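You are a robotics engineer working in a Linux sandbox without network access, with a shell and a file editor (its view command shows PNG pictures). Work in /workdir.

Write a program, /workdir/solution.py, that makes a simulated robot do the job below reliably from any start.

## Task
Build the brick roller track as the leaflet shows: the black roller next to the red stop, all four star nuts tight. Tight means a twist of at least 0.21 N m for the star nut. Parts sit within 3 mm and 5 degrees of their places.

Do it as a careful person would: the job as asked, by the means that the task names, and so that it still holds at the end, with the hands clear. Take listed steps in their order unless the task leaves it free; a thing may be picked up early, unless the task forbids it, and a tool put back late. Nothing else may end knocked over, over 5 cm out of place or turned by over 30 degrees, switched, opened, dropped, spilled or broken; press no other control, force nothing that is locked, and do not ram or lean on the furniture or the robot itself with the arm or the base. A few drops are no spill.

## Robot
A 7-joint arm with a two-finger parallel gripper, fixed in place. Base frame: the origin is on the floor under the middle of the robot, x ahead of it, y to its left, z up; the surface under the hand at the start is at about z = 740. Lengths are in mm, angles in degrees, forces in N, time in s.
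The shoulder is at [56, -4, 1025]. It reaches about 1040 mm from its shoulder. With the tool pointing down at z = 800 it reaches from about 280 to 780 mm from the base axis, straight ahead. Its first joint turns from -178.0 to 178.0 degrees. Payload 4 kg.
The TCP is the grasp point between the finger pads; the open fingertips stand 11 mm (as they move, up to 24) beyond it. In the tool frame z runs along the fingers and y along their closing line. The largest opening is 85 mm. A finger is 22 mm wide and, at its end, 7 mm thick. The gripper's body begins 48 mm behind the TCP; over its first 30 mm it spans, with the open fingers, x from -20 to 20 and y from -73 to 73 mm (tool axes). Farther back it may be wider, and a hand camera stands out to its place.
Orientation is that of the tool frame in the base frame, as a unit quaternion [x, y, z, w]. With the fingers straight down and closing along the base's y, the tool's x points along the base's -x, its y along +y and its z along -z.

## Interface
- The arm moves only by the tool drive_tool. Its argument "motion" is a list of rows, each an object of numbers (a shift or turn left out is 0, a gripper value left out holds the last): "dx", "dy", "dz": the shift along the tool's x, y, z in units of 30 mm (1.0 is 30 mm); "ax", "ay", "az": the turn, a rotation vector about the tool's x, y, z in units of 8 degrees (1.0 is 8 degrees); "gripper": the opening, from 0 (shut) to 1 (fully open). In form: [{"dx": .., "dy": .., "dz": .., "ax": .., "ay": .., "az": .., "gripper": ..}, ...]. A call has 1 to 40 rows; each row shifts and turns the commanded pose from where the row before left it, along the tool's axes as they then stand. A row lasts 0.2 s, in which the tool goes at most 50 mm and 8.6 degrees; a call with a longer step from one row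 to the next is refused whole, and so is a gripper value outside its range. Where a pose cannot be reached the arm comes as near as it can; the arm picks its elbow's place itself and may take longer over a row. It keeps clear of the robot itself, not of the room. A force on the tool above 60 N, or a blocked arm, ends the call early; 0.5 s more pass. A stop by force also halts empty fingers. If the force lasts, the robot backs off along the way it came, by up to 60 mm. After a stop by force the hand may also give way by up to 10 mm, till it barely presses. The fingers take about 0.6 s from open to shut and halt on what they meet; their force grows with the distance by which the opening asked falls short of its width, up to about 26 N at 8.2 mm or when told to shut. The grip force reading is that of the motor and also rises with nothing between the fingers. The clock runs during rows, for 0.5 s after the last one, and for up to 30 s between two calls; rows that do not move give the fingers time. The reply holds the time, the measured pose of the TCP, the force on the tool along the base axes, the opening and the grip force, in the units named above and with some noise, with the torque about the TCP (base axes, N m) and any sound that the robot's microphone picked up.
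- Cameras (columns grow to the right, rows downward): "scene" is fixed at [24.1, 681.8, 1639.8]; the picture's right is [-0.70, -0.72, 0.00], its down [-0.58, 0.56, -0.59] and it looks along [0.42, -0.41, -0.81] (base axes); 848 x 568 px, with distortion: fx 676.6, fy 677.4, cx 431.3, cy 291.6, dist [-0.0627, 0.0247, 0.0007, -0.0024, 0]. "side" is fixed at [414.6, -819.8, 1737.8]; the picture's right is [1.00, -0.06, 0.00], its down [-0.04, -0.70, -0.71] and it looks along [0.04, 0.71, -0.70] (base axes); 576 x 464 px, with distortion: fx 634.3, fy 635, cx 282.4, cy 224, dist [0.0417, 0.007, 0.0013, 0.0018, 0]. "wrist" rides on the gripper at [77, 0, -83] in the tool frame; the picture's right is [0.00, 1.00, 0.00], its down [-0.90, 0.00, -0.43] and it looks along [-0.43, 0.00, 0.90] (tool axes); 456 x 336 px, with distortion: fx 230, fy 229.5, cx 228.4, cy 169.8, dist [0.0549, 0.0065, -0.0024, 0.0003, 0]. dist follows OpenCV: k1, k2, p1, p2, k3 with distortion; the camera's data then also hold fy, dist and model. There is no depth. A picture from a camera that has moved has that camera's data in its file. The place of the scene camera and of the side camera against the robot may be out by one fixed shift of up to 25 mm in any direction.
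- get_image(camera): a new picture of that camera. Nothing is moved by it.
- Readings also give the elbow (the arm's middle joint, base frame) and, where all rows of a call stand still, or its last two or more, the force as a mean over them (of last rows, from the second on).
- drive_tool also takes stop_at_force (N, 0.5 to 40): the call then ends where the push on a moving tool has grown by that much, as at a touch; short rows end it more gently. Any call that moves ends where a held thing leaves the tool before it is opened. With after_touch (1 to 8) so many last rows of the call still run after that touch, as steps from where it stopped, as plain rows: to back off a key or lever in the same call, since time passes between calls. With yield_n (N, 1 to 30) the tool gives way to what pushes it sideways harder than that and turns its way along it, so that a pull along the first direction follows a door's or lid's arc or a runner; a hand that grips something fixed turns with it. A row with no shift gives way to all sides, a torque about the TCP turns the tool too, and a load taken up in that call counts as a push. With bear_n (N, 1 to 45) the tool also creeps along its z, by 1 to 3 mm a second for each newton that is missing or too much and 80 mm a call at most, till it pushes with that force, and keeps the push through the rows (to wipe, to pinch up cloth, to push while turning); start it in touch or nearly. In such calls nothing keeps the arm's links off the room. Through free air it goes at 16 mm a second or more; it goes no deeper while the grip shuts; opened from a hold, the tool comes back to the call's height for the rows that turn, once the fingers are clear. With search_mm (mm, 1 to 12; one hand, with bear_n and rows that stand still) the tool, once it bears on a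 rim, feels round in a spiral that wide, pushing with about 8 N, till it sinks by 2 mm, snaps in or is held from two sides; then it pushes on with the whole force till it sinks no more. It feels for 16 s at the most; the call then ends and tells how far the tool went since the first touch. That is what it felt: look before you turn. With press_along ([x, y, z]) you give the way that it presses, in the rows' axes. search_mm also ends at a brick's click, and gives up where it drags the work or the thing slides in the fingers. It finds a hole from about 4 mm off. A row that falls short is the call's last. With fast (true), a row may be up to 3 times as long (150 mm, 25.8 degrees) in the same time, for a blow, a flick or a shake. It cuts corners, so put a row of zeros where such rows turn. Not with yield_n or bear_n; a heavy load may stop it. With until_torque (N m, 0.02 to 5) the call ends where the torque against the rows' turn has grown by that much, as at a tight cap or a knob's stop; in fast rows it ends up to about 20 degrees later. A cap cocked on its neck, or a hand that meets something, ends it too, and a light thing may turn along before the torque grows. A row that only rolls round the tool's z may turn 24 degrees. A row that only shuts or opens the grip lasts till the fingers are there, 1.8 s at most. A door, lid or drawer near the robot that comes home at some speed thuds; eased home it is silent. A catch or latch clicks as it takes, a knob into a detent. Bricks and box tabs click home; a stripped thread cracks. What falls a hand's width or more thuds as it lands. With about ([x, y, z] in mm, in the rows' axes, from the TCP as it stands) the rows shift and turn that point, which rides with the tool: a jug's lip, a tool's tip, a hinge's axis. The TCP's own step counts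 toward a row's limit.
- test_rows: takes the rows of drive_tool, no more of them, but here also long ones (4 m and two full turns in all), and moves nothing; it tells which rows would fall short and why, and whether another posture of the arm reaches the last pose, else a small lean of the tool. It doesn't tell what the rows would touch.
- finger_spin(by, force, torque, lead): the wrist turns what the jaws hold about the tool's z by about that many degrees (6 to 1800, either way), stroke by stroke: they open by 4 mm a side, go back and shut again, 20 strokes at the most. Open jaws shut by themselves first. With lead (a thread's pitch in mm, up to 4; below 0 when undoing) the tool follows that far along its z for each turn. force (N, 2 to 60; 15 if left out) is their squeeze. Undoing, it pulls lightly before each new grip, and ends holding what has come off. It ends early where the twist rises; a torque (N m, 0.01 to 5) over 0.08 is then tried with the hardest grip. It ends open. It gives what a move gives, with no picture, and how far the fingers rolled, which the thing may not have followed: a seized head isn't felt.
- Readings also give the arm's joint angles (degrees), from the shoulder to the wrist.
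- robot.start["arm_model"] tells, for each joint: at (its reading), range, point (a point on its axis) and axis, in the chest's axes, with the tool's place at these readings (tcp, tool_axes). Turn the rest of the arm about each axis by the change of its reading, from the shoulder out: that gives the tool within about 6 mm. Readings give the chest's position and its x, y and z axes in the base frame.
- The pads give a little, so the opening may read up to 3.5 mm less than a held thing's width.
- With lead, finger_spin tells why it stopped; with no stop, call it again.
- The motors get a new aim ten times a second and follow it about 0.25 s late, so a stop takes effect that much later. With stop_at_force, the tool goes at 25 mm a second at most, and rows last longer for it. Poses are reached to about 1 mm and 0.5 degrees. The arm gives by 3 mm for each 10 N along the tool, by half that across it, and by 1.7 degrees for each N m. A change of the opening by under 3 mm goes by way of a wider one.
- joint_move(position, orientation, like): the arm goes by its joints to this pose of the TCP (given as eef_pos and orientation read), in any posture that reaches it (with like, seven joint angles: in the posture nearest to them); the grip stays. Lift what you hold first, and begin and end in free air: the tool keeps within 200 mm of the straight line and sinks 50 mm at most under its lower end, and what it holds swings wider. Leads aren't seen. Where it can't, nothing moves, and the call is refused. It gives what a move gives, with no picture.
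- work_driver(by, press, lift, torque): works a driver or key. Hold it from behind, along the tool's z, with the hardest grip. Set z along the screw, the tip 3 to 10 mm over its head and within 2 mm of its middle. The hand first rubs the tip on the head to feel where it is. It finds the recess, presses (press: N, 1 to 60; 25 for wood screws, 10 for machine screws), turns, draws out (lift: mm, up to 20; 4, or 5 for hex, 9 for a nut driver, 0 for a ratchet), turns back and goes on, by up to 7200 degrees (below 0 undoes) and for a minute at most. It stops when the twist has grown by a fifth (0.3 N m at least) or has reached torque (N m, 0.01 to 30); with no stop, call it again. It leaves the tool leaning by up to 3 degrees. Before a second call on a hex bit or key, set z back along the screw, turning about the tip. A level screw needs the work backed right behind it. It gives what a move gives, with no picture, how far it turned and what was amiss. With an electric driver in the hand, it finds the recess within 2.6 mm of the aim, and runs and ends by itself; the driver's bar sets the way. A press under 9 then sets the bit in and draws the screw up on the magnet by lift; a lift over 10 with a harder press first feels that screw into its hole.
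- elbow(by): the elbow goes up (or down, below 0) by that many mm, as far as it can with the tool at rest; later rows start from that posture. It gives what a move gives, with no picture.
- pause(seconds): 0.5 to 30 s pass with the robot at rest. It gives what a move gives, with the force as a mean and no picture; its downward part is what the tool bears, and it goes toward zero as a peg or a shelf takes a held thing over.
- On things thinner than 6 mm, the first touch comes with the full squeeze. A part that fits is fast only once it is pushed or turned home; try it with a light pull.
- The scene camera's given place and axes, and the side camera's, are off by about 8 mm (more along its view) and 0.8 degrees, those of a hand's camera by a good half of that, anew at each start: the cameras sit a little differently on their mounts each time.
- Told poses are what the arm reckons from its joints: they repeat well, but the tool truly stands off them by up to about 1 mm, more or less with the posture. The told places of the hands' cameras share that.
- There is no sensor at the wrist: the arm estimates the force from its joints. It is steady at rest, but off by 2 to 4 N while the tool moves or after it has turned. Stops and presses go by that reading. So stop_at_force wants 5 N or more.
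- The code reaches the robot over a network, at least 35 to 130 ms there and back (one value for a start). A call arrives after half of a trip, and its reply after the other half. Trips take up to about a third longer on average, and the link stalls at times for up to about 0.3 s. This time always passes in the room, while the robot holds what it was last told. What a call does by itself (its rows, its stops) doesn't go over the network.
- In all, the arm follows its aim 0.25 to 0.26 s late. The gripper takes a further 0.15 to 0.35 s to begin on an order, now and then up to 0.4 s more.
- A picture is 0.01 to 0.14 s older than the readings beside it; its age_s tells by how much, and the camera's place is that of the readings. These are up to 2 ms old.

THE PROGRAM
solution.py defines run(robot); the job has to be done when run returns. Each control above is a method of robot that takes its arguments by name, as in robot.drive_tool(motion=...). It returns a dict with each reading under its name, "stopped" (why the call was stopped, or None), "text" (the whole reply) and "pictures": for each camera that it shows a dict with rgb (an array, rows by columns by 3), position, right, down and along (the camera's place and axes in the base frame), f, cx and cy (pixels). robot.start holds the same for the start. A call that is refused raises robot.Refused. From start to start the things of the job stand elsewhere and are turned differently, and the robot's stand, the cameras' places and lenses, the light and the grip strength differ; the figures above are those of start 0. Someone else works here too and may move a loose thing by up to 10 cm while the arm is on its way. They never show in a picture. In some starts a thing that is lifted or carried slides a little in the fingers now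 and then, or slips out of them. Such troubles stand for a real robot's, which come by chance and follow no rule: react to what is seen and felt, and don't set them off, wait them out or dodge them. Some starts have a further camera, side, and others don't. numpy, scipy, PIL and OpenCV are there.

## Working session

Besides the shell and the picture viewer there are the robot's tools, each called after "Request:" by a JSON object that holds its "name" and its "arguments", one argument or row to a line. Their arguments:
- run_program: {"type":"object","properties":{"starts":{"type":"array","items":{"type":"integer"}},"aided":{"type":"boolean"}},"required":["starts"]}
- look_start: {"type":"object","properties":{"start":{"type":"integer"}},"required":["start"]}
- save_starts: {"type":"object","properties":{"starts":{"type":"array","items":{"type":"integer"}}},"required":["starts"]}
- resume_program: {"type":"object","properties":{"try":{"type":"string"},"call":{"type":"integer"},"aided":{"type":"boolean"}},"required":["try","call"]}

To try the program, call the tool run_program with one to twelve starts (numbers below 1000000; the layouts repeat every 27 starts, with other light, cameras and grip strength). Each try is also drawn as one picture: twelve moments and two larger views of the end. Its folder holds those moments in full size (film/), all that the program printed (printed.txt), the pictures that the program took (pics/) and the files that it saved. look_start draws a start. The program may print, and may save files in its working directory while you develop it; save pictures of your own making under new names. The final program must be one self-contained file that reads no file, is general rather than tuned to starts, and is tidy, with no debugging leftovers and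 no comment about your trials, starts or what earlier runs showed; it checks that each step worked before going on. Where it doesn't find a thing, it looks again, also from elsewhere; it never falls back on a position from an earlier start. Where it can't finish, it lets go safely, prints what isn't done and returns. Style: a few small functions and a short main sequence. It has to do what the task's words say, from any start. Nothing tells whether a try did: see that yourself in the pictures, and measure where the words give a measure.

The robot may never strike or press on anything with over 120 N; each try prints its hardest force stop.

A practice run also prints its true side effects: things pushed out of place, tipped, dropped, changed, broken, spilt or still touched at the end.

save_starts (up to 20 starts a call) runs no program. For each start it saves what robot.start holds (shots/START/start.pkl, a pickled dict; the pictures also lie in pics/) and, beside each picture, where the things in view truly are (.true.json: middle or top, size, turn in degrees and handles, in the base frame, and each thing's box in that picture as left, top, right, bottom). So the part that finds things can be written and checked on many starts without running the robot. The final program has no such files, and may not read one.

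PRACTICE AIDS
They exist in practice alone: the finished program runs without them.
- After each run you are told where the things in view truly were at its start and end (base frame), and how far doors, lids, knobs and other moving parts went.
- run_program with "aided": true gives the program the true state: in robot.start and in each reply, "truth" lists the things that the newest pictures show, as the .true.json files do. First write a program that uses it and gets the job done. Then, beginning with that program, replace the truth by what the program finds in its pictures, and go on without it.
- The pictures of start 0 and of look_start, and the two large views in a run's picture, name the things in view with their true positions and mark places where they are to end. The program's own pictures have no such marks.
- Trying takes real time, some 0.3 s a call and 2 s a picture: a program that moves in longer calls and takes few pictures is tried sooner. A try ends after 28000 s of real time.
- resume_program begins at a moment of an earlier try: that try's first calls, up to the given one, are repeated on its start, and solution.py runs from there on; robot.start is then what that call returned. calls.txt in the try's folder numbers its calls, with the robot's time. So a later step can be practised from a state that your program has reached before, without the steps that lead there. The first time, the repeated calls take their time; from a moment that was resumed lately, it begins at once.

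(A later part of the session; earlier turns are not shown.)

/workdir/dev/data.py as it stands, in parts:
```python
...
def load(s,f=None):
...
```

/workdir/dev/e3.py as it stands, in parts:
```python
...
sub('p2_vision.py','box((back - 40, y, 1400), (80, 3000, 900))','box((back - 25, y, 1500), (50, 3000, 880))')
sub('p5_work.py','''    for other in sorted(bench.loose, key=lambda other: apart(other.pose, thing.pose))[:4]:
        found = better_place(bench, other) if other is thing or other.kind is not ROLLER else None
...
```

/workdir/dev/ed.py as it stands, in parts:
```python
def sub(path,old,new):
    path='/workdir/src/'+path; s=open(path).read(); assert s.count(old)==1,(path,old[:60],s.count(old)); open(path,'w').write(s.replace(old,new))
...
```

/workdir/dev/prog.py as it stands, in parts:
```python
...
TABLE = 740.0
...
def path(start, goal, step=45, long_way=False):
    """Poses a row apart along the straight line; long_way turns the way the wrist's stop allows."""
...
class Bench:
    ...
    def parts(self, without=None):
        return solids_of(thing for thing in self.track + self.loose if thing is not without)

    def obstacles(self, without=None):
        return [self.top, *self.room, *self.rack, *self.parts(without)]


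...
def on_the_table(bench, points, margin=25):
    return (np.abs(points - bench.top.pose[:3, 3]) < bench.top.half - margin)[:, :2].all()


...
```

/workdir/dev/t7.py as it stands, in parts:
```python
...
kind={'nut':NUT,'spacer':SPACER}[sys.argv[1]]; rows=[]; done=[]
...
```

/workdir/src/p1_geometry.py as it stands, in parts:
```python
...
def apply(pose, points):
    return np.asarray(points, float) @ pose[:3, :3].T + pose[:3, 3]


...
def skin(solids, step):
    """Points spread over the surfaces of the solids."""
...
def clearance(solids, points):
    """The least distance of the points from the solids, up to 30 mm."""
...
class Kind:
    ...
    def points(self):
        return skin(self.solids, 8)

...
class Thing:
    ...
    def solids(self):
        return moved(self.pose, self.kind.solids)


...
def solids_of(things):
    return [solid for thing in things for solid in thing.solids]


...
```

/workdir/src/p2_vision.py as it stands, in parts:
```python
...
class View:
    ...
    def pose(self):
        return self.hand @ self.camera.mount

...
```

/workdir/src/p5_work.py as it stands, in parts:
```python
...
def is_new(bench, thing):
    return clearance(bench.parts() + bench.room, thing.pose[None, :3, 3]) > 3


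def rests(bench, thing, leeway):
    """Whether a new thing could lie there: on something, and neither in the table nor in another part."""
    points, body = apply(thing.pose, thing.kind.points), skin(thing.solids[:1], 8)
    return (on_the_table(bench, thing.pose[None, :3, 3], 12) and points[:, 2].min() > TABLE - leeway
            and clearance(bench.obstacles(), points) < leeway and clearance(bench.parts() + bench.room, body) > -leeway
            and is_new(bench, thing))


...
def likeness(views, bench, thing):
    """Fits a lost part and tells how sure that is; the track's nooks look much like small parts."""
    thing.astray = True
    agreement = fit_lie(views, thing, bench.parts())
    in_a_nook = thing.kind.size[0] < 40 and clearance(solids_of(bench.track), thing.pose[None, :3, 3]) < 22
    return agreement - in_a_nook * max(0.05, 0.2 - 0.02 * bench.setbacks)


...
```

```bash
cd /workdir; cat src/p6_nuts.py src/p7_main.py; cat dev/wrapper.py dev/harness.py dev/t7.py dev/ev.sh dev/sm.sh
```

```text
# ------------------------------------------------------------------ the star nuts

PITCH = 1.25
STROKE = 90  # a lobe and a half, so that a picture tells whether the nut turned along
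THREAD = 7  # how far over its seat a nut rests on the thread's start


def stroke_poses(bench, nut, at):
    """The hand's poses from the start to the end of a stroke round a nut that stands there."""
    others = bench.obstacles(nut)
    for tilt, aside in product(range(10, 51, 5), (0, 15, -15)):
        hand = grasps(nut, UP, [tilt])[0].hand
        first = bearing(at) + aside + STROKE / 2 - np.degrees(np.arctan2(hand[1, 0], hand[0, 0]))
        poses = [frame(at, (0, 0, first - angle)) @ hand for angle in np.linspace(0, STROKE, 13)]
        if all(hand_fits(pose, NUT.size[1] + PLAY, others, 40, 2) for pose in poses[::3]):
            return poses
    raise Trouble("the hand cannot turn a nut on its stud")


def stroke(arm, poses, height):
    """Turns the nut on from this height over its seat, with the hardest grip, and swings back open."""
    heights = np.maximum(height - np.linspace(0, PITCH * STROKE / 360, len(poses)), 0)
    turn = [raised(pose, h) for pose, h in zip(poses, heights)]
    arm.aim = arm.pose
    arm.follow([turn[0], 0, *turn[1:]])
    if abs(arm.width - NUT.size[1]) > 4:
        raise Trouble("the star nut is not between the fingers")
    arm.follow([NUT.size[1] + PLAY, *turn[-2::-1]])
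    return heights[-1]


def see_nut(arm, bench, nut, poses):
    """Measures the nut from above the end and the start of a stroke."""
    views = []
    for turn in (poses[::-1], poses):
        travel(arm, bench, raised(turn[0], 40), NUT.size[1] + PLAY, turn)
        views.append(arm.look())
    if fit_nut(views, nut, (3, 3, 4, 0, 0, 10)) < 0.3:
        raise Trouble("the star nut is not on its stud")


def tighten(arm, bench, seat):
    """Turns the nut over this seat till the fingers slip round it, and checks that it is down on the rail."""
    seat = bench.bed.pose @ seat
    nut = min((part for part in bench.seated if part.kind is NUT), key=lambda part: apart(part.pose, seat))
    see_nut(arm, bench, nut, stroke_poses(bench, nut, seat[:3, 3]))
    height, turn = np.clip(nut.pose[2, 3] - seat[2, 3], 0, THREAD), np.nan
    nut.pose[2, 3] = seat[2, 3]
    poses = stroke_poses(bench, nut, nut.pose[:3, 3])
    if not arm.correct(raised(poses[0], height), 15, stop_at_force=12):
        raise Trouble("the fingers met something over the star nut")
    for _ in range(45):
        height = stroke(arm, poses, height)
        if height < PITCH / 2 and fit_nut([arm.look()], nut, (1, 1, 0, 0, 0, 10)) > 0.25:
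            before, turn = turn, twist(nut.pose)[5]
            if abs((turn - before + 30) % 60 - 30) < 10:
                break
    else:
        raise Trouble("the star nut does not come tight")
    see_nut(arm, bench, nut, poses)
    if nut.pose[2, 3] - seat[2, 3] > 3:
        raise Trouble("the star nut sticks before it is down")

# ------------------------------------------------------------------ the job

TRIES = 10


def steps():
    """The leaflet's steps, each as its name, its function and what that takes."""
    for kind, seats in SEATS.items():
        for number, seat in enumerate(seats, 1):
            name = f"{kind.name} {number}"
            yield name, mount, kind, seat, kind is ROLLER and number == 1
            if kind is NUT:
                yield f"tightening {name}", tighten, raised(seat, -THREAD)
            if kind is NUT or kind is PLATE and number == 1:
                yield f"measuring the bed after {name}", locate_bed


def free_hand(arm, bench):
    """Puts down what the hand holds and lifts the hand off the work."""
    if arm.load and arm.width > 5:
        thing, others = arm.load, bench.obstacles(arm.load)
        arm.rise(30, 10, rest=2, stop_at_force=20)
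        up = nearest_axis((arm.pose @ arm.hold)[2, :3])
        for drop, place in product((0, 8, 25), free_places(bench, thing, [up])):
            if hand_fits(raised(place, drop) @ inv(arm.hold), arm.width + 8, others, 30, 1):
                return set_down(arm, bench, raised(place, drop))
    elif arm.load:
        bench.loose.remove(arm.load)
    let_go(arm, max([60] + [headroom(thing.kind, thing.pose) for thing in bench.loose if apart(thing.pose, arm.pose) < 99]))


def persist(arm, bench, step, *arguments):
    """Does the step; after trouble it frees the hand, looks at everything anew and tries again."""
    for bench.setbacks in range(TRIES):
        try:
            if bench.setbacks:
                free_hand(arm, bench)
            if bench.setbacks or missing(bench) and not bench.seated:
                look_again(arm, bench)
            return step(arm, bench, *arguments)
        except Trouble as trouble:
            print("Trouble:", trouble)
    with suppress(Trouble):
        free_hand(arm, bench)
    raise Trouble("too many tries")


def first_look(arm):
    for attempt in range(3):
        try:
            return explore(arm, attempt)
        except Trouble as trouble:
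            print("Trouble:", trouble)
    raise Trouble("the work was not found")


def run(robot):
    arm, todo = Arm(robot), list(steps())
    try:
        bench = first_look(arm)
        while todo:
            persist(arm, bench, *todo[0][1:])
            todo.pop(0)
    except Trouble as trouble:
        print(f"Stopped ({trouble}). Not done:", ", ".join(step[0] for step in todo))
    else:
        with suppress(Trouble):
            unwind(arm, bench.obstacles())
        print("The track is built.")
import sys; sys.path.insert(0,'/workdir/dev')
import harness
def run(robot): harness.main(robot)
import sys,pickle,traceback,time,functools
import numpy as np, cv2
import prog
from prog import *
np.set_printoptions(precision=2,suppress=True,linewidth=250)
LOG=open('log.txt','w'); REC=[]; S={}
def log(*a): print(*a,file=LOG,flush=True)
def things(r):
    t=r.get('truth'); return (t['things'] if isinstance(t,dict) else t) if t else []
def yaw(p): return np.degrees(np.arctan2(p[1,0],p[0,0]))
class Spy:
    def __init__(s,robot): s.r=robot; s.start=robot.start; s.Refused=robot.Refused; s.n=0; s.last=robot.start; s.npic=0
    def __getattr__(s,name):
        f=getattr(s.r,name)
        def g(**kw):
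            s.n+=1
            try: r=f(**kw)
            except s.Refused as e: log('  #%d %s REFUSED %s'%(s.n,name,e)); raise
            if name=='get_image':
                s.npic+=1; S['truth']=things(r)
                REC.append(dict(n=s.n,pic=r['pictures'][kw['camera']],width=s.last['width'],hand=tool_pose(s.last),truth=S['truth'],step=S.get('step')))
            elif name=='test_rows':
                if 'would fall short' in r: log('  #%d test'%s.n,r['would fall short'][-150:][:110])
            elif 'eef_pos' in r:
                s.last=r
                log('  #%d %s t%.0f %s F%s T%s w%.1f j%s %s %s'%(s.n,len(kw.get('motion',[])) or name,r['time'],r['eef_pos'],r['wrist_force'],r['ft_torque'],r['width'],np.round(r['joint angles']).astype(int).tolist(),{k:v for k,v in kw.items() if k not in('motion','position','orientation','like')} or '',(r['stopped'] or '')[:160]))
            return r
        return g
def wrap(name,before=None,after=None):
    if not hasattr(prog,name): return
    f=getattr(prog,name)
    @functools.wraps(f)
    def g(*a,**k):
        t=time.process_time(); ctx=before(*a,**k) if before else None
        try: r=f(*a,**k)
        except Trouble as e:
            log('TROUBLE in',name,e); raise
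        if after: after(r,ctx,time.process_time()-t,*a,**k)
        return r
    setattr(prog,name,g)
def fit_after(r,p0,dt,views,thing,*a,**k):
    if len(views)>1 and thing.kind is not BED or S.get('mute'): return
    ax=k.get('pivot',frame(p0[:3,3]))
    d=twist(inv(ax)@thing.pose@inv(p0)@ax)
    names={'side plate':'slotted side plate','roller':'steel roller'}
    tr=[t for t in S.get('truth',[]) if t['name'] in(names.get(thing.kind.name,thing.kind.name),'brake roller' if thing.kind is ROLLER else '')]
    e=min([thing.pose[:3,3]-t['centre']+(0,0,47*(thing.kind is BED)) for t in tr],key=norm,default=np.zeros(0))
    log('    fit',thing.kind.name.split()[-1],'hand' if 'pivot' in k else '','q%.2f'%r,'d',d.round(1),'at',thing.pose[:3,3].round(1),'%.1f'%yaw(thing.pose),'err',e.round(1))
    if REC: REC[-1].setdefault('fits',[]).append((thing.kind.name,thing.pose.copy(),p0,r))
wrap('fit',lambda views,thing,*a,**k:thing.pose.copy(),fit_after)
def plan_after(r,c,dt,bench,thing,*a,**k):
    if r:
        h=thing.pose@r[0].hand; g=r[1]@r[0].hand
        log('  plan %.1fs'%dt,thing.kind.name,thing.pose[:3,3],'cost %.0f tilt %.0f/%.0f swing %d head %.0f/%.0f'%(r[0].cost,np.degrees(np.arcsin(h[2,0])),np.degrees(np.arcsin(g[2,0])),r[0].swing,heading(h),heading(g)),'hold',inv(r[0].hand)[:3,3])
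    else: log('  plan %.1fs NONE'%dt,thing.kind.name,thing.pose[:3,3])
wrap('plan',None,plan_after)
def mount_before(arm,bench,step,*a,**k):
    S['k']=S.get('k',-1)+1; name=list(prog.steps())[S['k']][0]
    S['step']=name; S['bench']=bench; S['arm']=arm
    S.setdefault('states',{})[S['spy'].n]=pickle.dumps((arm.camera,bench.bed.pose,bench.top,bench.room+bench.rack,[(t.kind.name,t.pose,t.black) for t in bench.loose],[(t.kind.name,t.pose,t.black) for t in bench.seated]))
    S.setdefault('ks',{})[S['spy'].n]=S['k']
    log('STEP',S['spy'].n,name)
wrap('persist',mount_before)
def stock_after(r,c,dt,views,bench,*a,**k):
    log('STOCK %.1fs'%dt,[(t.kind.name[-4:],*t.pose[:3,3].round().astype(int).tolist(),round(yaw(t.pose)))+(('B',) if t.black else ()) for t in bench.loose])
wrap('take_stock',None,stock_after)
wrap('find_parts',None,lambda r,c,dt,arm,bench,views:stock_after(r,c,dt,views,bench))
def err(thing):
    tr=[t for r in REC[-6:] for t in r['truth'] if t['name'].endswith(thing.kind.name)]
    return min([thing.pose[:3,3]-t['centre'] for t in tr],key=norm,default=np.zeros(0)).round(1)
def lie_before(views,thing,others): S['mute']=1; return thing.pose.copy()
def lie_after(r,p0,dt,views,thing,others):
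    S['mute']=0; thing.q=r
    if S.get('hush'): return
    log('    lie %.1fs'%dt,thing.kind.name,len(views),'q%.2f'%r,'from',p0[:3,3].round(),'at',thing.pose[:3,3].round(1),'up',thing.pose[2,:3].round(2),'yaw %.0f'%yaw(thing.pose),'err',err(thing))
    if REC and len(views)!=4: REC[-1].setdefault('fits',[]).append((thing.kind.name,thing.pose.copy(),p0,r))
wrap('fit_lie',lie_before,lie_after)
def off_after(r,c,dt,arm,bench,seat,*a): log('    off',load_offsets(arm,bench.bed.pose@seat).round(1).tolist(),'defl',(arm.pose[:3,3]-arm.aim[:3,3]).round(1))
for n in('enter','press_home'): wrap(n,None,off_after)
def cal_after(r,m0,dt,views,th): log('CAL %.1fs'%dt,len(views),len(th),twist(inv(m0)@views[0].camera.mount).round(2),th[0].pose[:2,3].round(1))
wrap('calibrate',lambda v,t:v[0].camera.mount.copy(),cal_after)
wrap('unwind',lambda *a:log('UNWIND'))
wrap('line_up',lambda *a:log('    lineup'))
for n in('pick','travel','look_closely','tighten','fetch','set_down','free_hand','rearrange','press_home','look_again'): wrap(n)
def nut_before(*a): S['mute']=1
def nut_after(r,c,dt,views,nut,*a):
    S['mute']=0
    if nut.pose[2,3]>800: log('    nut q%.2f'%r,len(views),nut.pose[:3,3].round(1),'%.0f'%(yaw(nut.pose)%60))
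wrap('fit_nut',nut_before,nut_after)
KN={k.name:k for k in KINDS+(BED,)}
def mkbench(bp,top,room):
    if len(room)==5: room=[room[1],room[0],box((room[0].pose[0,3]-75,0,1500),(50,3000,880))]+room[2:]
    b=Bench(Thing(BED,bp),top,room[:3]); b.rack=room[3:]; return b
def restore(arm,run,n):
    st=pickle.load(open(f'/workdir/runs/{run}/rec.pkl','rb'))['states'][n]
    arm.camera,bp,top,room,loose,seated=pickle.loads(st)
    S['arm']=arm
    b=mkbench(bp,top,room); b.loose=[Thing(KN[n],p,k) for n,p,k in loose]; b.seated=[Thing(KN[n],p,k) for n,p,k in seated]
    return b
def main(robot,f=None):
    spy=S['spy']=Spy(robot); t=time.process_time()
    try: (f or prog.run)(spy)
    except Exception:
        log(traceback.format_exc()); print(S.get('step'),traceback.format_exc()[-500:])
    finally:
        pickle.dump(dict(rec=REC,states=S.get('states'),ks=S.get('ks'),searches=S.get('searches'),camera=S['arm'].camera if 'arm' in S else None),open('rec.pkl','wb'))
        print('cpu %.0f'%(time.process_time()-t))
globals().update({k:v for k,v in vars(prog).items() if callable(v) and not k.startswith('_')})
def resumed(robot,run,n):
    """arm and bench at the step that began at call n of the run; the arm is where the resumed call left it"""
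    now=robot.start; robot.start=pickle.load(open('/workdir/shots/%s/start.pkl'%run.split('start')[1],'rb'))
    arm=Arm(robot); arm.reading=robot.last=now if 'eef_pos' in now else robot.pause(seconds=0.5); arm.aim=arm.pose
    S['k']=pickle.load(open(f'/workdir/runs/{run}/rec.pkl','rb'))['ks'][n]-1
    return arm,restore(arm,run,n)
def practise(seed,chance,kinds=None,skip_nuts=True,along=0.7,start=0):
    """dev only: let go of parts on their way, to practise finding and righting them"""
    rng=np.random.default_rng(seed); follow=Arm.follow; trav=prog.travel; done=set()
    def travel(arm,bench,goal,opening=None,onward=()):
        if not arm.load or S['step'] in done: return trav(arm,bench,goal,opening,onward)
        done.add(S['step'])
        if rng.random()>chance.get(arm.load.kind.name.split()[-1],0): return trav(arm,bench,goal,opening,onward)
        def cut(self,moves,opening=None,rest=0,**o):
            if len(moves)<4 or not rest: return follow(self,moves,opening,rest,**o)
            Arm.follow=follow
            k=int(len(moves)*(rng.uniform(start,1) if rng.random()<along else 0.15*rng.random()))
            if k: follow(self,moves[:k])
            log('DROP',S['step'],k,len(moves),self.pose[:3,3].round())
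            follow(self,moves[max(0,k-1):k+3],self.width+10); self.grip(0)
            raise Trouble('practice drop')
        Arm.follow=cut
        try: return trav(arm,bench,goal,opening,onward)
        finally: Arm.follow=follow
    prog.travel=travel
    if skip_nuts:
        st=list(prog.steps()); st=[s for s in st if 'tight' not in s[0] and 'after star' not in s[0]]; prog.steps=lambda:st
    per=prog.persist
    def persist(arm,bench,step,*a):
        try: return per(arm,bench,step,*a)
        except Trouble:
            print('FAILED',S['step'])
            if a and a[0] in(PLATE,KEEPER,RAIL) : raise
    prog.persist=persist
def quiet():
    prog.print=lambda *a: None if a[0]=='Trouble:' else print(str(a)[:60])
for n in('drag','shift_to'): wrap(n,lambda arm,b,t,x,y,n=n:log(n.upper(),t.kind.name,t.pose[:3,3].round(),'up',t.pose[2,:3].round(2),'->',y.round() if y.ndim==1 else (y[:3,3].round(),y[2,:3].round(2))))
wrap('tip_over',lambda arm,b,t,g,e:log('TIP',t.kind.name,t.pose[:3,3].round()))
def snap(b): return pickle.dumps((None,b.bed.pose,b.top,b.room+b.rack,[(t.kind.name,t.pose,t.black) for t in b.loose],[(t.kind.name,t.pose,t.black) for t in b.seated]))
_sight=prog.sightings
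def sightings(views,bench,kind):
    ids={id(v.picture) for v in views}; t=time.process_time(); m=S.get('hush'); S['hush']=1
    S.setdefault('searches',[]).append(dict(n=S['spy'].n,kind=kind.name,bench=snap(bench),views=[r['n'] for r in REC if id(r['pic']) in ids]))
    for thing in _sight(views,bench,kind):
        S['hush']=0; log('  SIGHT %.0fs'%(time.process_time()-t),kind.name,'q%.2f'%getattr(thing,'q',0),thing.pose[:3,3].round(),thing.pose[2,:3].round(2)); yield thing
    S['hush']=0; log('  SIGHT none more',kind.name)
prog.sightings=sightings
"""t7.py KIND RUN.. : redo the close examinations offline"""
from crop import *
import time
kind={'nut':NUT,'spacer':SPACER}[sys.argv[1]]; rows=[]; done=[]
for run in sys.argv[2:]:
    D=rec(run)
    for r in D['rec']:
        for name,pose,p0,q in r.get('fits',[]):
            if name!=kind.name: continue
            vs=[v for v in views(D,r['n']-15,r['n']) if v.hand[2,3]<960 and norm(v.hand[:2,3]-p0[:2,3])<60 and v.clear.mean()>0][-5:]
            if len(vs)<2 or len(r['fits'])>1 or abs(r['width']-85)>3: continue
            if any(a==run and apart(p,pose)<9 for a,p in done): continue
            done.append((run,pose))
            b=state(D,r['n']); b.loose=[t for t in b.loose if t.kind is not kind]
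            if abs(pose[2,2])>0.98 and q>0.8 and len(done)%3: continue
            t=Thing(kind,p0.copy(),astray=True); t0=time.time(); q2=fit_lie(vs,t,b.parts())
            near=clearance(solids_of(b.track),t.pose[None,:3,3])<22
            print(run[:3],run[9:],r['n'],len(vs),'old q%.2f'%q,pose[:3,3].round(),'%.2f'%pose[2,2],' new q%.2f'%q2,t.pose[:3,3].round(1),'%.2f'%t.pose[2,2],'nook'*int(near),'' if rests(b,t,4.5) else 'REJ',flush=True)
            if abs(t.pose[2,2])<0.98 and not near: rows.append(np.hstack(crops(vs,t.pose[:3,3],3,[t],24)))
rows+=[rows[0]*0]*(len(rows)%2)
cv2.imwrite(sys.argv[1]+'.png',np.vstack([np.hstack(rows[i:i+2]) for i in range(0,min(12,len(rows)),2)]))
# ev.sh RUN [pattern] : events of a run
grep -E "^DROP|^DRAG|^TIP|^SHIFT|^STEP|^TROUBLE|SIGHT|  lie |^  #" /workdir/runs/$1/log.txt | awk '/^  #/{n=$1;next} /^STEP/{s=$0;f=0;next} {t=$0; sub(/TROUBLE in [a-z_]* /,"T:",t); sub(/ from \[[^]]*\]/,"",t); gsub(/  +/," ",t); gsub(/\[ /,"[",t); if(t!=l&&t!="T:practice drop"){if(!f)print s; f=1; print " "n,substr(t,1,110)}; l=t}'
# per-step summary of a run
grep -E "^STEP|plan|  off|TROUBLE|stopped" /workdir/runs/$1/log.txt | sed -e 's/ T\[[^]]*\]//' -e 's/j\[[^]]*\]//' -e 's/  */ /g' -e 's/,//g' -e 's/\[ /[/g' -e 's/: the force on the tool.*//' -e "s/{'stop_at_force': /SF/" -e 's/ hold .*//' -e 's/plan [0-9.]*s [a-z ]*//' | awk '/^STEP/{printf "\n%s",$0;next}{printf " |%s",$0}' | cut -c1-${2:-420}; echo
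```

```bash
cd /workdir/dev; cat > e.py <<'EOF'
from ed import *
sub('p5_work.py','''    points, body = apply(thing.pose, thing.kind.points), skin(thing.solids[:1], 8)
    return (on_the_table(bench, thing.pose[None, :3, 3], 12) and points[:, 2].min() > TABLE - leeway
            and clearance(bench.obstacles(), points) < leeway and clearance(bench.parts() + bench.room, body) > -leeway
            and is_new(bench, thing))''','''    points, body, parts = apply(thing.pose, thing.kind.points), skin(thing.solids[:1], 8), bench.parts()
    return (on_the_table(bench, thing.pose[None, :3, 3], 12) and points[:, 2].min() > TABLE - leeway
            and clearance([bench.top, *bench.rack, *parts], points) < leeway
            and clearance(parts + bench.room, body) > -leeway and is_new(bench, thing))''')
sub('p5_work.py','''    """Fits a lost part and tells how sure that is; the track's nooks look much like small parts."""''','''    """Fits a lost part and tells how sure that is; the track's nooks and the leaflet's print look like small parts."""''')
sub('p5_work.py','''clearance(solids_of(bench.track), thing.pose[None, :3, 3]) < 22''','''clearance(solids_of(bench.track) + bench.room, thing.pose[None, :3, 3]) < 22''')
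EOF
python3 e.py; sh build.sh; timeout 550 python3 t7.py nut 036_start23 036_start24
```

```text
036 23 117 5 old q0.85 [ 519. -266.  752.] 0.74  new q0.83 [ 519.  -266.2  752.1] 0.74  
036 23 183 5 old q0.41 [734.  58. 809.] 0.00  new q0.53 [737.8  54.4 796.9] -0.02  REJ
036 23 198 5 old q0.40 [729. 155. 804.] 0.00  new q0.43 [738.7 142.6 794.3] 0.02  REJ
036 23 271 5 old q0.50 [730.  54. 800.] 0.30  new q0.56 [737.6  55.2 799.3] 0.00  REJ
036 23 316 5 old q0.66 [ 431. -364.  756.] 0.00  new q0.86 [ 426.5 -371.4  755.6] 0.00  
036 23 383 5 old q0.95 [ 502. -272.  751.] -1.00  new q0.97 [ 501.9 -272.4  750.9] -1.00  
036 23 398 5 old q0.43 [740.  54. 794.] 0.02  new q0.55 [738.2  54.7 795.6] -0.07  REJ
036 23 537 4 old q0.40 [738. 160. 783.] -0.09  new q0.39 [740.6 161.5 778.7] 0.75  REJ
036 24 117 5 old q0.72 [ 541. -200.  752.] 0.76  new q0.78 [ 541.3 -200.9  751.4] 0.75  
036 24 182 5 old q0.43 [692.  54. 786.] 0.07  new q0.57 [689.   53.6 795.6] -0.07  REJ
036 24 191 3 old q0.57 [ 548. -104.  754.] 0.49  new q0.63 [ 547.  -103.1  754.8] 0.54  
036 24 259 4 old q0.46 [690.  58. 803.] 0.00  new q0.55 [688.8  53.3 795.9] 0.02  REJ
036 24 271 4 old q0.41 [684. 157. 803.] 0.00  new q0.51 [688.3 143.2 798.7] -0.03  REJ
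036 24 344 4 old q0.48 [680.  63. 803.] 0.00  new q0.58 [688.6  61.2 798.4] -0.00  REJ
036 24 389 5 old q0.42 [ 429. -361.  756.] 0.00  new q0.73 [ 411.6 -360.6  755.7] -0.01  
036 24 477 3 old q0.55 [ 416. -361.  754.] 0.00  new q0.81 [ 411.5 -360.6  754.6] 0.00  
036 24 671 4 old q0.39 [679. 159. 777.] -0.29  new q0.49 [688.1 143.6 799.2] -0.03  REJ
```

```bash
cd /workdir; cp dev/prog.py solution.py; cp -r src dev/src_037
```

```text
(no output)
```

Request:
{"name": "run_program", "arguments": {
  "starts": [44,45]
}}

```text
start 44: the program ran to its end; ended at 1517 s after 833 calls; force stops 0; side effects: none; picture: runs/037_start44/film.png
truly, at the start (base frame, mm): track bed middle [622.0, 265.0, 791.0], turned -91.0 degrees; slotted side plate middle [543.0, 468.0, 760.0], turned 3.0 degrees; keeper bar middle [543.0, 527.0, 745.0], turned 4.0 degrees; guide rail middle [548.0, 575.0, 747.0], turned 0.0 degrees; slotted side plate middle [574.0, 7.0, 760.0], turned 0.0 degrees; keeper bar middle [541.0, -39.0, 745.0], turned 1.0 degrees; guide rail middle [606.0, -89.0, 747.0], turned -5.0 degrees; steel roller middle [455.0, 251.0, 759.0], turned -90.0 degrees; steel roller middle [455.0, 199.0, 759.0], turned -90.0 degrees; steel roller middle [455.0, 147.0, 759.0], turned -90.0 degrees; steel roller middle [455.0, 354.0, 759.0], turned -90.0 degrees; brake roller middle [455.0, 303.0, 759.0], turned -90.0 degrees; end stop middle [415.0, 61.0, 775.0], turned -92.0 degrees; spacer middle [496.0, 89.0, 750.0], turned -178.0 degrees; spacer middle [414.0, 618.0, 750.0], turned 95.0 degrees; spacer middle [391.0, -181.0, 750.0], turned -113.0 degrees
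truly, at the end (base frame, mm): track bed middle [600.0, 264.0, 791.0], turned -91.0 degrees; slotted side plate middle [537.0, 265.0, 768.0], turned 89.0 degrees; keeper bar middle [538.0, 265.0, 793.0], turned 89.0 degrees; guide rail middle [538.0, 265.0, 825.0], turned 89.0 degrees; slotted side plate middle [662.0, 263.0, 768.0], turned 89.0 degrees; keeper bar middle [662.0, 264.0, 793.0], turned 89.0 degrees; guide rail middle [662.0, 264.0, 825.0], turned 89.0 degrees; steel roller middle [600.0, 265.0, 778.0], turned -91.0 degrees; steel roller middle [601.0, 213.0, 778.0], turned -91.0 degrees; steel roller middle [602.0, 368.0, 778.0], turned -91.0 degrees; steel roller middle [599.0, 316.0, 778.0], turned -91.0 degrees; brake roller middle [596.0, 160.0, 778.0], turned -91.0 degrees; end stop middle [598.0, 122.0, 783.0], turned -91.0 degrees; spacer middle [539.0, 400.0, 808.0], turned -32.0 degrees; spacer middle [535.0, 130.0, 808.0], turned 125.0 degrees; spacer middle [663.0, 398.0, 808.0], turned 8.0 degrees
The track is built.

start 45: the program ran to its end; ended at 2037 s after 1088 calls; force stops 0; side effects: none; picture: runs/037_start45/film.png
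truly, at the start (base frame, mm): track bed middle [615.0, 271.0, 791.0], turned -89.0 degrees; slotted side plate middle [538.0, 482.0, 760.0], turned 2.0 degrees; keeper bar middle [558.0, 535.0, 745.0], turned -3.0 degrees; guide rail middle [548.0, 575.0, 747.0], turned 0.0 degrees; slotted side plate middle [526.0, 24.0, 760.0], turned 6.0 degrees; keeper bar middle [548.0, -25.0, 745.0], turned 0.0 degrees; guide rail middle [545.0, -89.0, 747.0], turned -9.0 degrees; steel roller middle [455.0, 251.0, 759.0], turned -90.0 degrees; steel roller middle [455.0, 199.0, 759.0], turned -90.0 degrees; steel roller middle [455.0, 147.0, 759.0], turned -90.0 degrees; steel roller middle [455.0, 354.0, 759.0], turned -90.0 degrees; brake roller middle [455.0, 303.0, 759.0], turned -90.0 degrees; end stop middle [421.0, 98.0, 775.0], turned -84.0 degrees; spacer middle [736.0, 703.0, 750.0], turned 173.0 degrees; spacer middle [561.0, -192.0, 750.0], turned -142.0 degrees; spacer middle [643.0, 620.0, 750.0], turned 145.0 degrees
truly, at the end (base frame, mm): track bed middle [601.0, 271.0, 791.0], turned -90.0 degrees; slotted side plate middle [540.0, 271.0, 768.0], turned 90.0 degrees; keeper bar middle [539.0, 271.0, 793.0], turned 90.0 degrees; guide rail middle [539.0, 271.0, 825.0], turned 90.0 degrees; slotted side plate middle [663.0, 272.0, 768.0], turned 90.0 degrees; keeper bar middle [663.0, 272.0, 793.0], turned 90.0 degrees; guide rail middle [663.0, 272.0, 825.0], turned 90.0 degrees; steel roller middle [600.0, 272.0, 778.0], turned -90.0 degrees; steel roller middle [601.0, 220.0, 778.0], turned -90.0 degrees; steel roller middle [601.0, 376.0, 778.0], turned -90.0 degrees; steel roller middle [602.0, 323.0, 778.0], turned -90.0 degrees; brake roller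 middle [602.0, 167.0, 778.0], turned -90.0 degrees; end stop middle [602.0, 129.0, 783.0], turned -90.0 degrees; spacer middle [662.0, 407.0, 808.0], turned 82.0 degrees; spacer middle [538.0, 406.0, 808.0], turned -173.0 degrees; spacer middle [664.0, 136.0, 808.0], turned 115.0 degrees
Trouble: the track bed is not where it was seen
Trouble: stopped in row 17: the held thing left the tool; the commanded pose is now the measured one
Trouble: no spacer was found
Trouble: stopped in row 7: the held thing left the tool; the commanded pose is now the measured one
The track is built.
```

```bash
cd /workdir; ls runs/037_start45 runs/030_start3 2>/dev/null | head -40; ls runs | tail -60 | tr '\n' ' '; cat dev/acc.py | head -30; cat dev/tr.sh
```

```text
runs/030_start3:
calls.txt
film
film.png
log.txt
pics
printed.txt
rec.pkl
solution.py

runs/037_start45:
calls.txt
film
film.png
pics
printed.txt
solution.py
027_start19 027_start2 027_start26 027_start3 027_start4 027_start8 028_start0 029_start1 029_start10 029_start11 029_start12 029_start13 029_start14 029_start15 029_start19 029_start2 029_start3 029_start4 029_start8 030_start0 030_start10 030_start11 030_start12 030_start15 030_start16 030_start3 030_start5 030_start6 030_start7 030_start8 030_start9 031_start5 032_start5 033_start17 033_start18 033_start20 033_start21 033_start22 033_start23 033_start24 033_start25 034_start14 034_start17 034_start32 035_start1 035_start13 035_start17 035_start19 035_start2 035_start26 035_start32 035_start4 036_start20 036_start21 036_start22 036_start23 036_start24 036_start25 037_start44 037_start45 """accuracy of exploration on the recorded runs"""
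from show import *
import prog,time
def explore_off(run):
    D=rec(run); first=min(D['states']); R=[r for r in D['rec'] if r['n']<=first]
    cam=D['camera']; p=R[0]['pic']
    cam=Camera(dict(eef_pos=R[0]['hand'][:3,3],orientation=Rotation.from_matrix(R[0]['hand'][:3,:3]).as_quat(),pictures={'wrist':p}))
    V=[View(cam,r['pic'],r['hand'],min(85,r['width'])) for r in R]; cam.learn_wood(V[:9])
    bp,top,room,loose,seated=pickle.loads(D['states'][first])[1:]
    bed=Thing(BED,bp); L=[Thing(KN[n],p,k) for n,p,k in loose]
    calibrate(V[:14],[bed]); q={}
    for t in L: q.setdefault(t.kind.name,[]).append((fit_nut if t.kind is NUT else fit)(nearest(V[:14],t),t))
    calibrate(V,[bed]+[t for t in L if t.kind is not ROLLER])
    tr=[t for r in R for t in r['truth']]; E={}
    for t in [bed]+L:
        c=[x['centre'] for x in tr if NAMES.get(x['name']) is t.kind]
        if c: E.setdefault(t.kind.name,[]).append(min([t.pose[:2,3]-x[:2] for x in c],key=norm))
    return q,E
if __name__=='__main__':
    if sys.argv[1]=='old':
        import importlib.util; s=open('src_029/p2_vision.py').read(); a=s.index('def find_edges'); exec(s[a:s.index('def motion_slopes')],vars(prog))
    else: prog.BLUR=float(sys.argv[1])
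    Q={};EE={}
    for s in (1,2,3,4,8,10,11,12,13,14,15,19):
        q,E=explore_off(f'029_start{s}')
        for k in q: Q.setdefault(k,[]).extend(q[k])
        for k in E: EE.setdefault(k,[]).extend(E[k])
    for k in list(Q)+['track bed']: print(sys.argv[1],k,'q mean %.2f min %.2f'%(np.mean(Q.get(k,0)),np.min(Q.get(k,0))),'rms %.2f max %.1f'%(np.sqrt(np.mean(np.square(EE.get(k,0)))),np.abs(EE.get(k,0)).max()))
# tr.sh RUN_startN : the troubles of a run with step and call number
awk '/^STEP/{s=$0} /^  #/{n=$1} /^TROUBLE/{t=$0; sub(/TROUBLE in [a-z_]* /,"",t); if(t!=l||n!=m)print s,n,substr($0,12,70); l=t;m=n}' /workdir/runs/$1/log.txt
```

View /workdir/runs/037_start45/film.png

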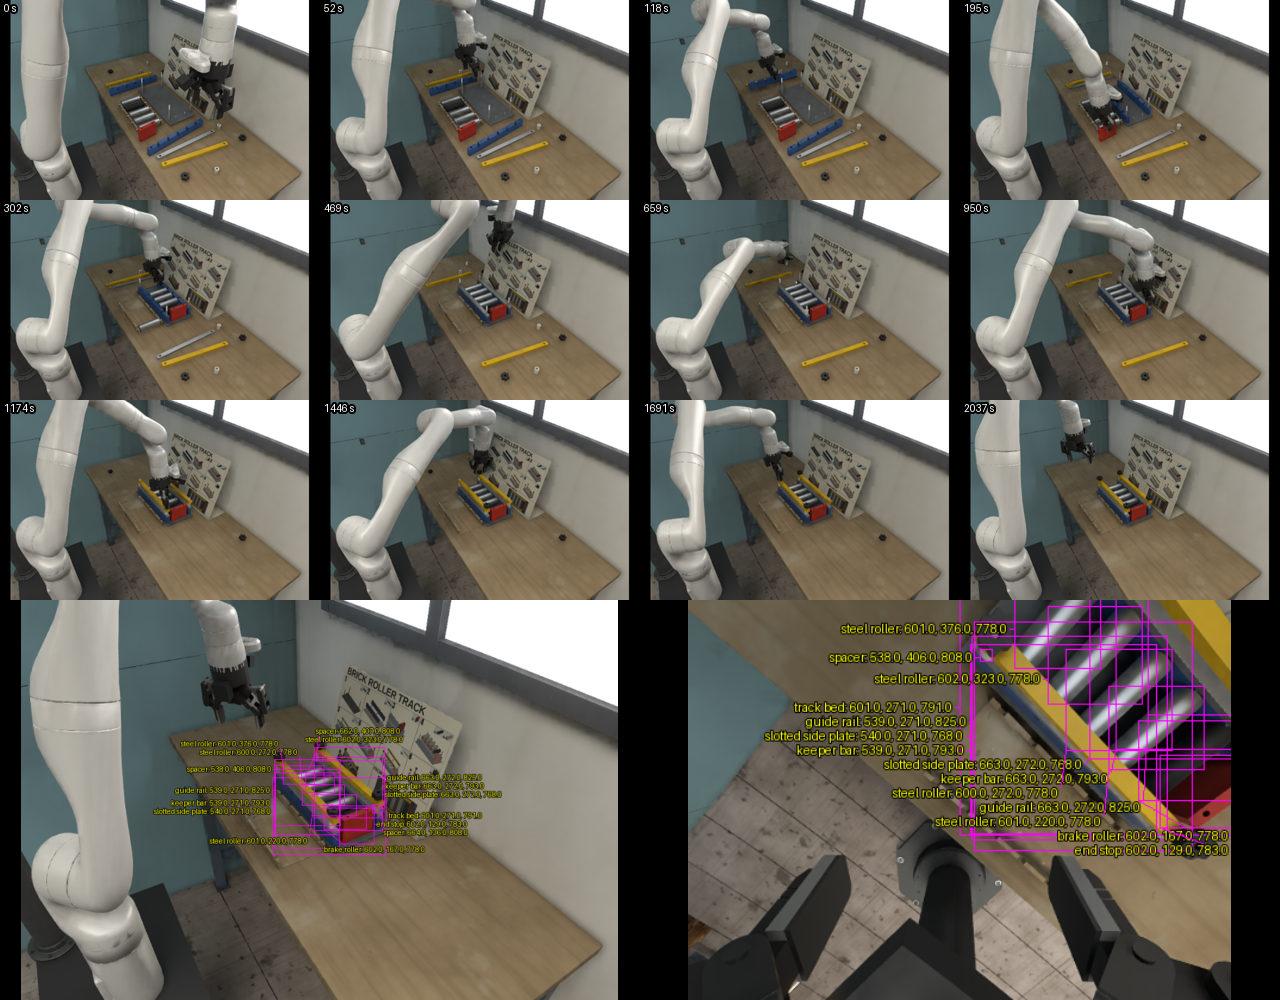

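```bash
cd /workdir/dev; cat > t29.py <<'EOF'
"""axial offsets of rollers, right after placing and at the end"""
import pickle,sys,glob,numpy as np
from harness import *
for run in sys.argv[1:]:
    D=pickle.load(open(f'/workdir/runs/{run}/rec.pkl','rb'))
    def offs(truth):
        P=sorted([t for t in truth if 'side plate' in t['name']],key=lambda t:t['centre'][0])
        B=[t for t in truth if t['name']=='track bed']
        if not B: return None
        b=B[0]; yaw=np.radians(b.get('turn',b.get('turned',0)) if 'turn' in b or 'turned' in b else b['yaw'])
        R=[t for t in truth if 'roller' in t['name'] and abs(t['centre'][2]-778)<2]
        if len(R)<5: return None
        out=[]
        for t in sorted(R,key=lambda t:t['centre'][1]):
            d=np.subtract(t['centre'][:2],b['centre'][:2]); out.append(-np.sin(yaw)*d[0]+np.cos(yaw)*d[1])
        return np.round(out,1)
    seq=[(r['step'],offs(r['truth'])) for r in D['rec'] if r['truth']]
    seq=[s for s in seq if s[1] is not None]
    if seq: print(run,seq[0][0],seq[0][1],'|',seq[-1][0],seq[-1][1])
EOF
python3 - <<'EOF'
import pickle,sys
sys.path.insert(0,'/workdir/dev')
import harness
D=pickle.load(open('/workdir/runs/030_start3/rec.pkl','rb')); print(D['rec'][-1]['truth'][:2])
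EOF
```

```text
[{'name': 'track bed', 'centre': [600.0, 272.0, 791.0], 'size': [330.0, 150.0, 103.0], 'yaw': -90.0, 'tilt': 0, 'foot_top_z': [740.0, 843.0]}, {'name': 'slotted side plate', 'centre': [662.0, 272.0, 768.0], 'size': [300.0, 16.0, 40.0], 'yaw': 90.0, 'tilt': 0, 'foot_top_z': [748.0, 788.0]}]
```

```bash
cd /workdir/dev; python3 t29.py $(cd ../runs; ls -d 030_* 029_* 036_* 035_* 2>/dev/null) 2>&1 | cut -c1-150
```

```text
029_start1 front keeper bar [-0.2 -0.1  2.  -0.9 -1.8] | finding the moved bed [-1.2 -0.1  1.  -0.9 -1.8]
029_start10 front keeper bar [-1.8  1.1  2.  -1.1 -1.2] | front guide rail [-1.8  1.1  2.  -1.1 -1.2]
029_start11 front keeper bar [ 1.8  2.9  1.   0.1 -0.8] | star nut 2 [ 1.8  2.9  1.   0.1 -0.8]
029_start12 front keeper bar [-0.4 -0.2 -2.   0.1  0.3] | star nut 4 [-0.4 -1.2 -2.   0.1  0.3]
029_start13 front keeper bar [-2. -0.  0.  2.  2.] | finding the moved bed [-2. -0.  0.  1.  2.]
029_start14 front keeper bar [-0.8  0.1  1.   1.9 -0.2] | finding the moved bed [-1.8 -0.9  1.   0.9 -0.2]
029_start15 front keeper bar [-1.7  0.2  1.  -0.2  0.6] | rear keeper bar [-1.7  0.2  1.  -0.2  0.6]
029_start19 front keeper bar [-1.2 -0.1 -1.  -1.9  0.2] | finding the moved bed [-1.2 -0.1  0.  -1.9  0.2]
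029_start2 front keeper bar [-0.  1.  2.  2.  2.] | finding the moved bed [-1.  1.  0.  0.  0.]
029_start3 front keeper bar [-1.2 -1.1 -0.   0.1 -1.8] | front guide rail [-1.2 -1.1 -0.   0.1 -1.8]
029_start4 front keeper bar [-1.8 -0.9  0.   0.9  0.8] | finding the moved bed [1. 1. 1. 1. 0.]
029_start8 front keeper bar [-0.2  0.9  0.   0.1  0.2] | front keeper bar [-0.2  0.9  0.   0.1  0.2]
030_start0 keeper bar 1 [-0.2  0.9  1.   0.1 -0.8] | measuring the bed after star nut 4 [-2. -0.  1.  1.  1.]
030_start10 keeper bar 1 [1. 2. 0. 2. 2.] | measuring the bed after star nut 4 [-0.  1.  0.  1.  1.]
030_start11 keeper bar 1 [-2.2  0.9  1.   0.1 -0.8] | measuring the bed after star nut 4 [-1.2  0.9  1.   1.1  0.2]
030_start15 keeper bar 1 [-0.  2.  1.  0.  1.] | measuring the bed after star nut 4 [-0.  1.  0. -1.  1.]
030_start16 keeper bar 1 [-0.4  0.3  1.1  0.8  1.4] | measuring the bed after star nut 4 [-0.4  1.3  2.   1.8  2.4]
030_start3 keeper bar 1 [-3. -2. -1. -2.  0.] | measuring the bed after star nut 4 [-3. -1.  0. -2.  1.]
030_start6 keeper bar 1 [1. 1. 0. 0. 0.] | measuring the bed after star nut 4 [ 1. -0. -1. -1. -2.]
030_start7 keeper bar 1 [-1.2  0.9  1.  -0.9  1.2] | measuring the bed after star nut 4 [ 1.6  1.8  1.  -1.8  0.4]
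030_start8 keeper bar 1 [ 0.8 -1.1  2.  -0.9  0.2] | measuring the bed after star nut 4 [ 0.8 -0.1  2.   0.1  1.2]
030_start9 keeper bar 1 [ 1. -0. -1.  2.  0.] | measuring the bed after star nut 4 [2. 1. 0. 2. 1.]
035_start1 keeper bar 1 [-1.2 -0.1 -2.  -1.9  1.2] | star nut 4 [-1.2 -0.1  0.  -1.9  1.2]
035_start13 keeper bar 1 [-1.  2.  1.  1.  1.] | guide rail 2 [-1.  2.  1.  1.  1.]
035_start17 keeper bar 1 [-2.2 -2.1  2.  -0.9  0.2] | keeper bar 1 [-2.2 -2.1  2.  -0.9  0.2]
035_start19 roller 5 [-2.2 -1.1  0.  -0.9  1.2] | star nut 4 [-2.2 -1.1  0.  -0.9 -2.8]
035_start2 keeper bar 1 [-0. -2.  1.  3.  2.] | guide rail 2 [-0. -1.  1.  3.  2.]
035_start4 keeper bar 1 [ 2.  2. -3. -3.  0.] | star nut 4 [ 2.  2. -3. -3.  0.]
```

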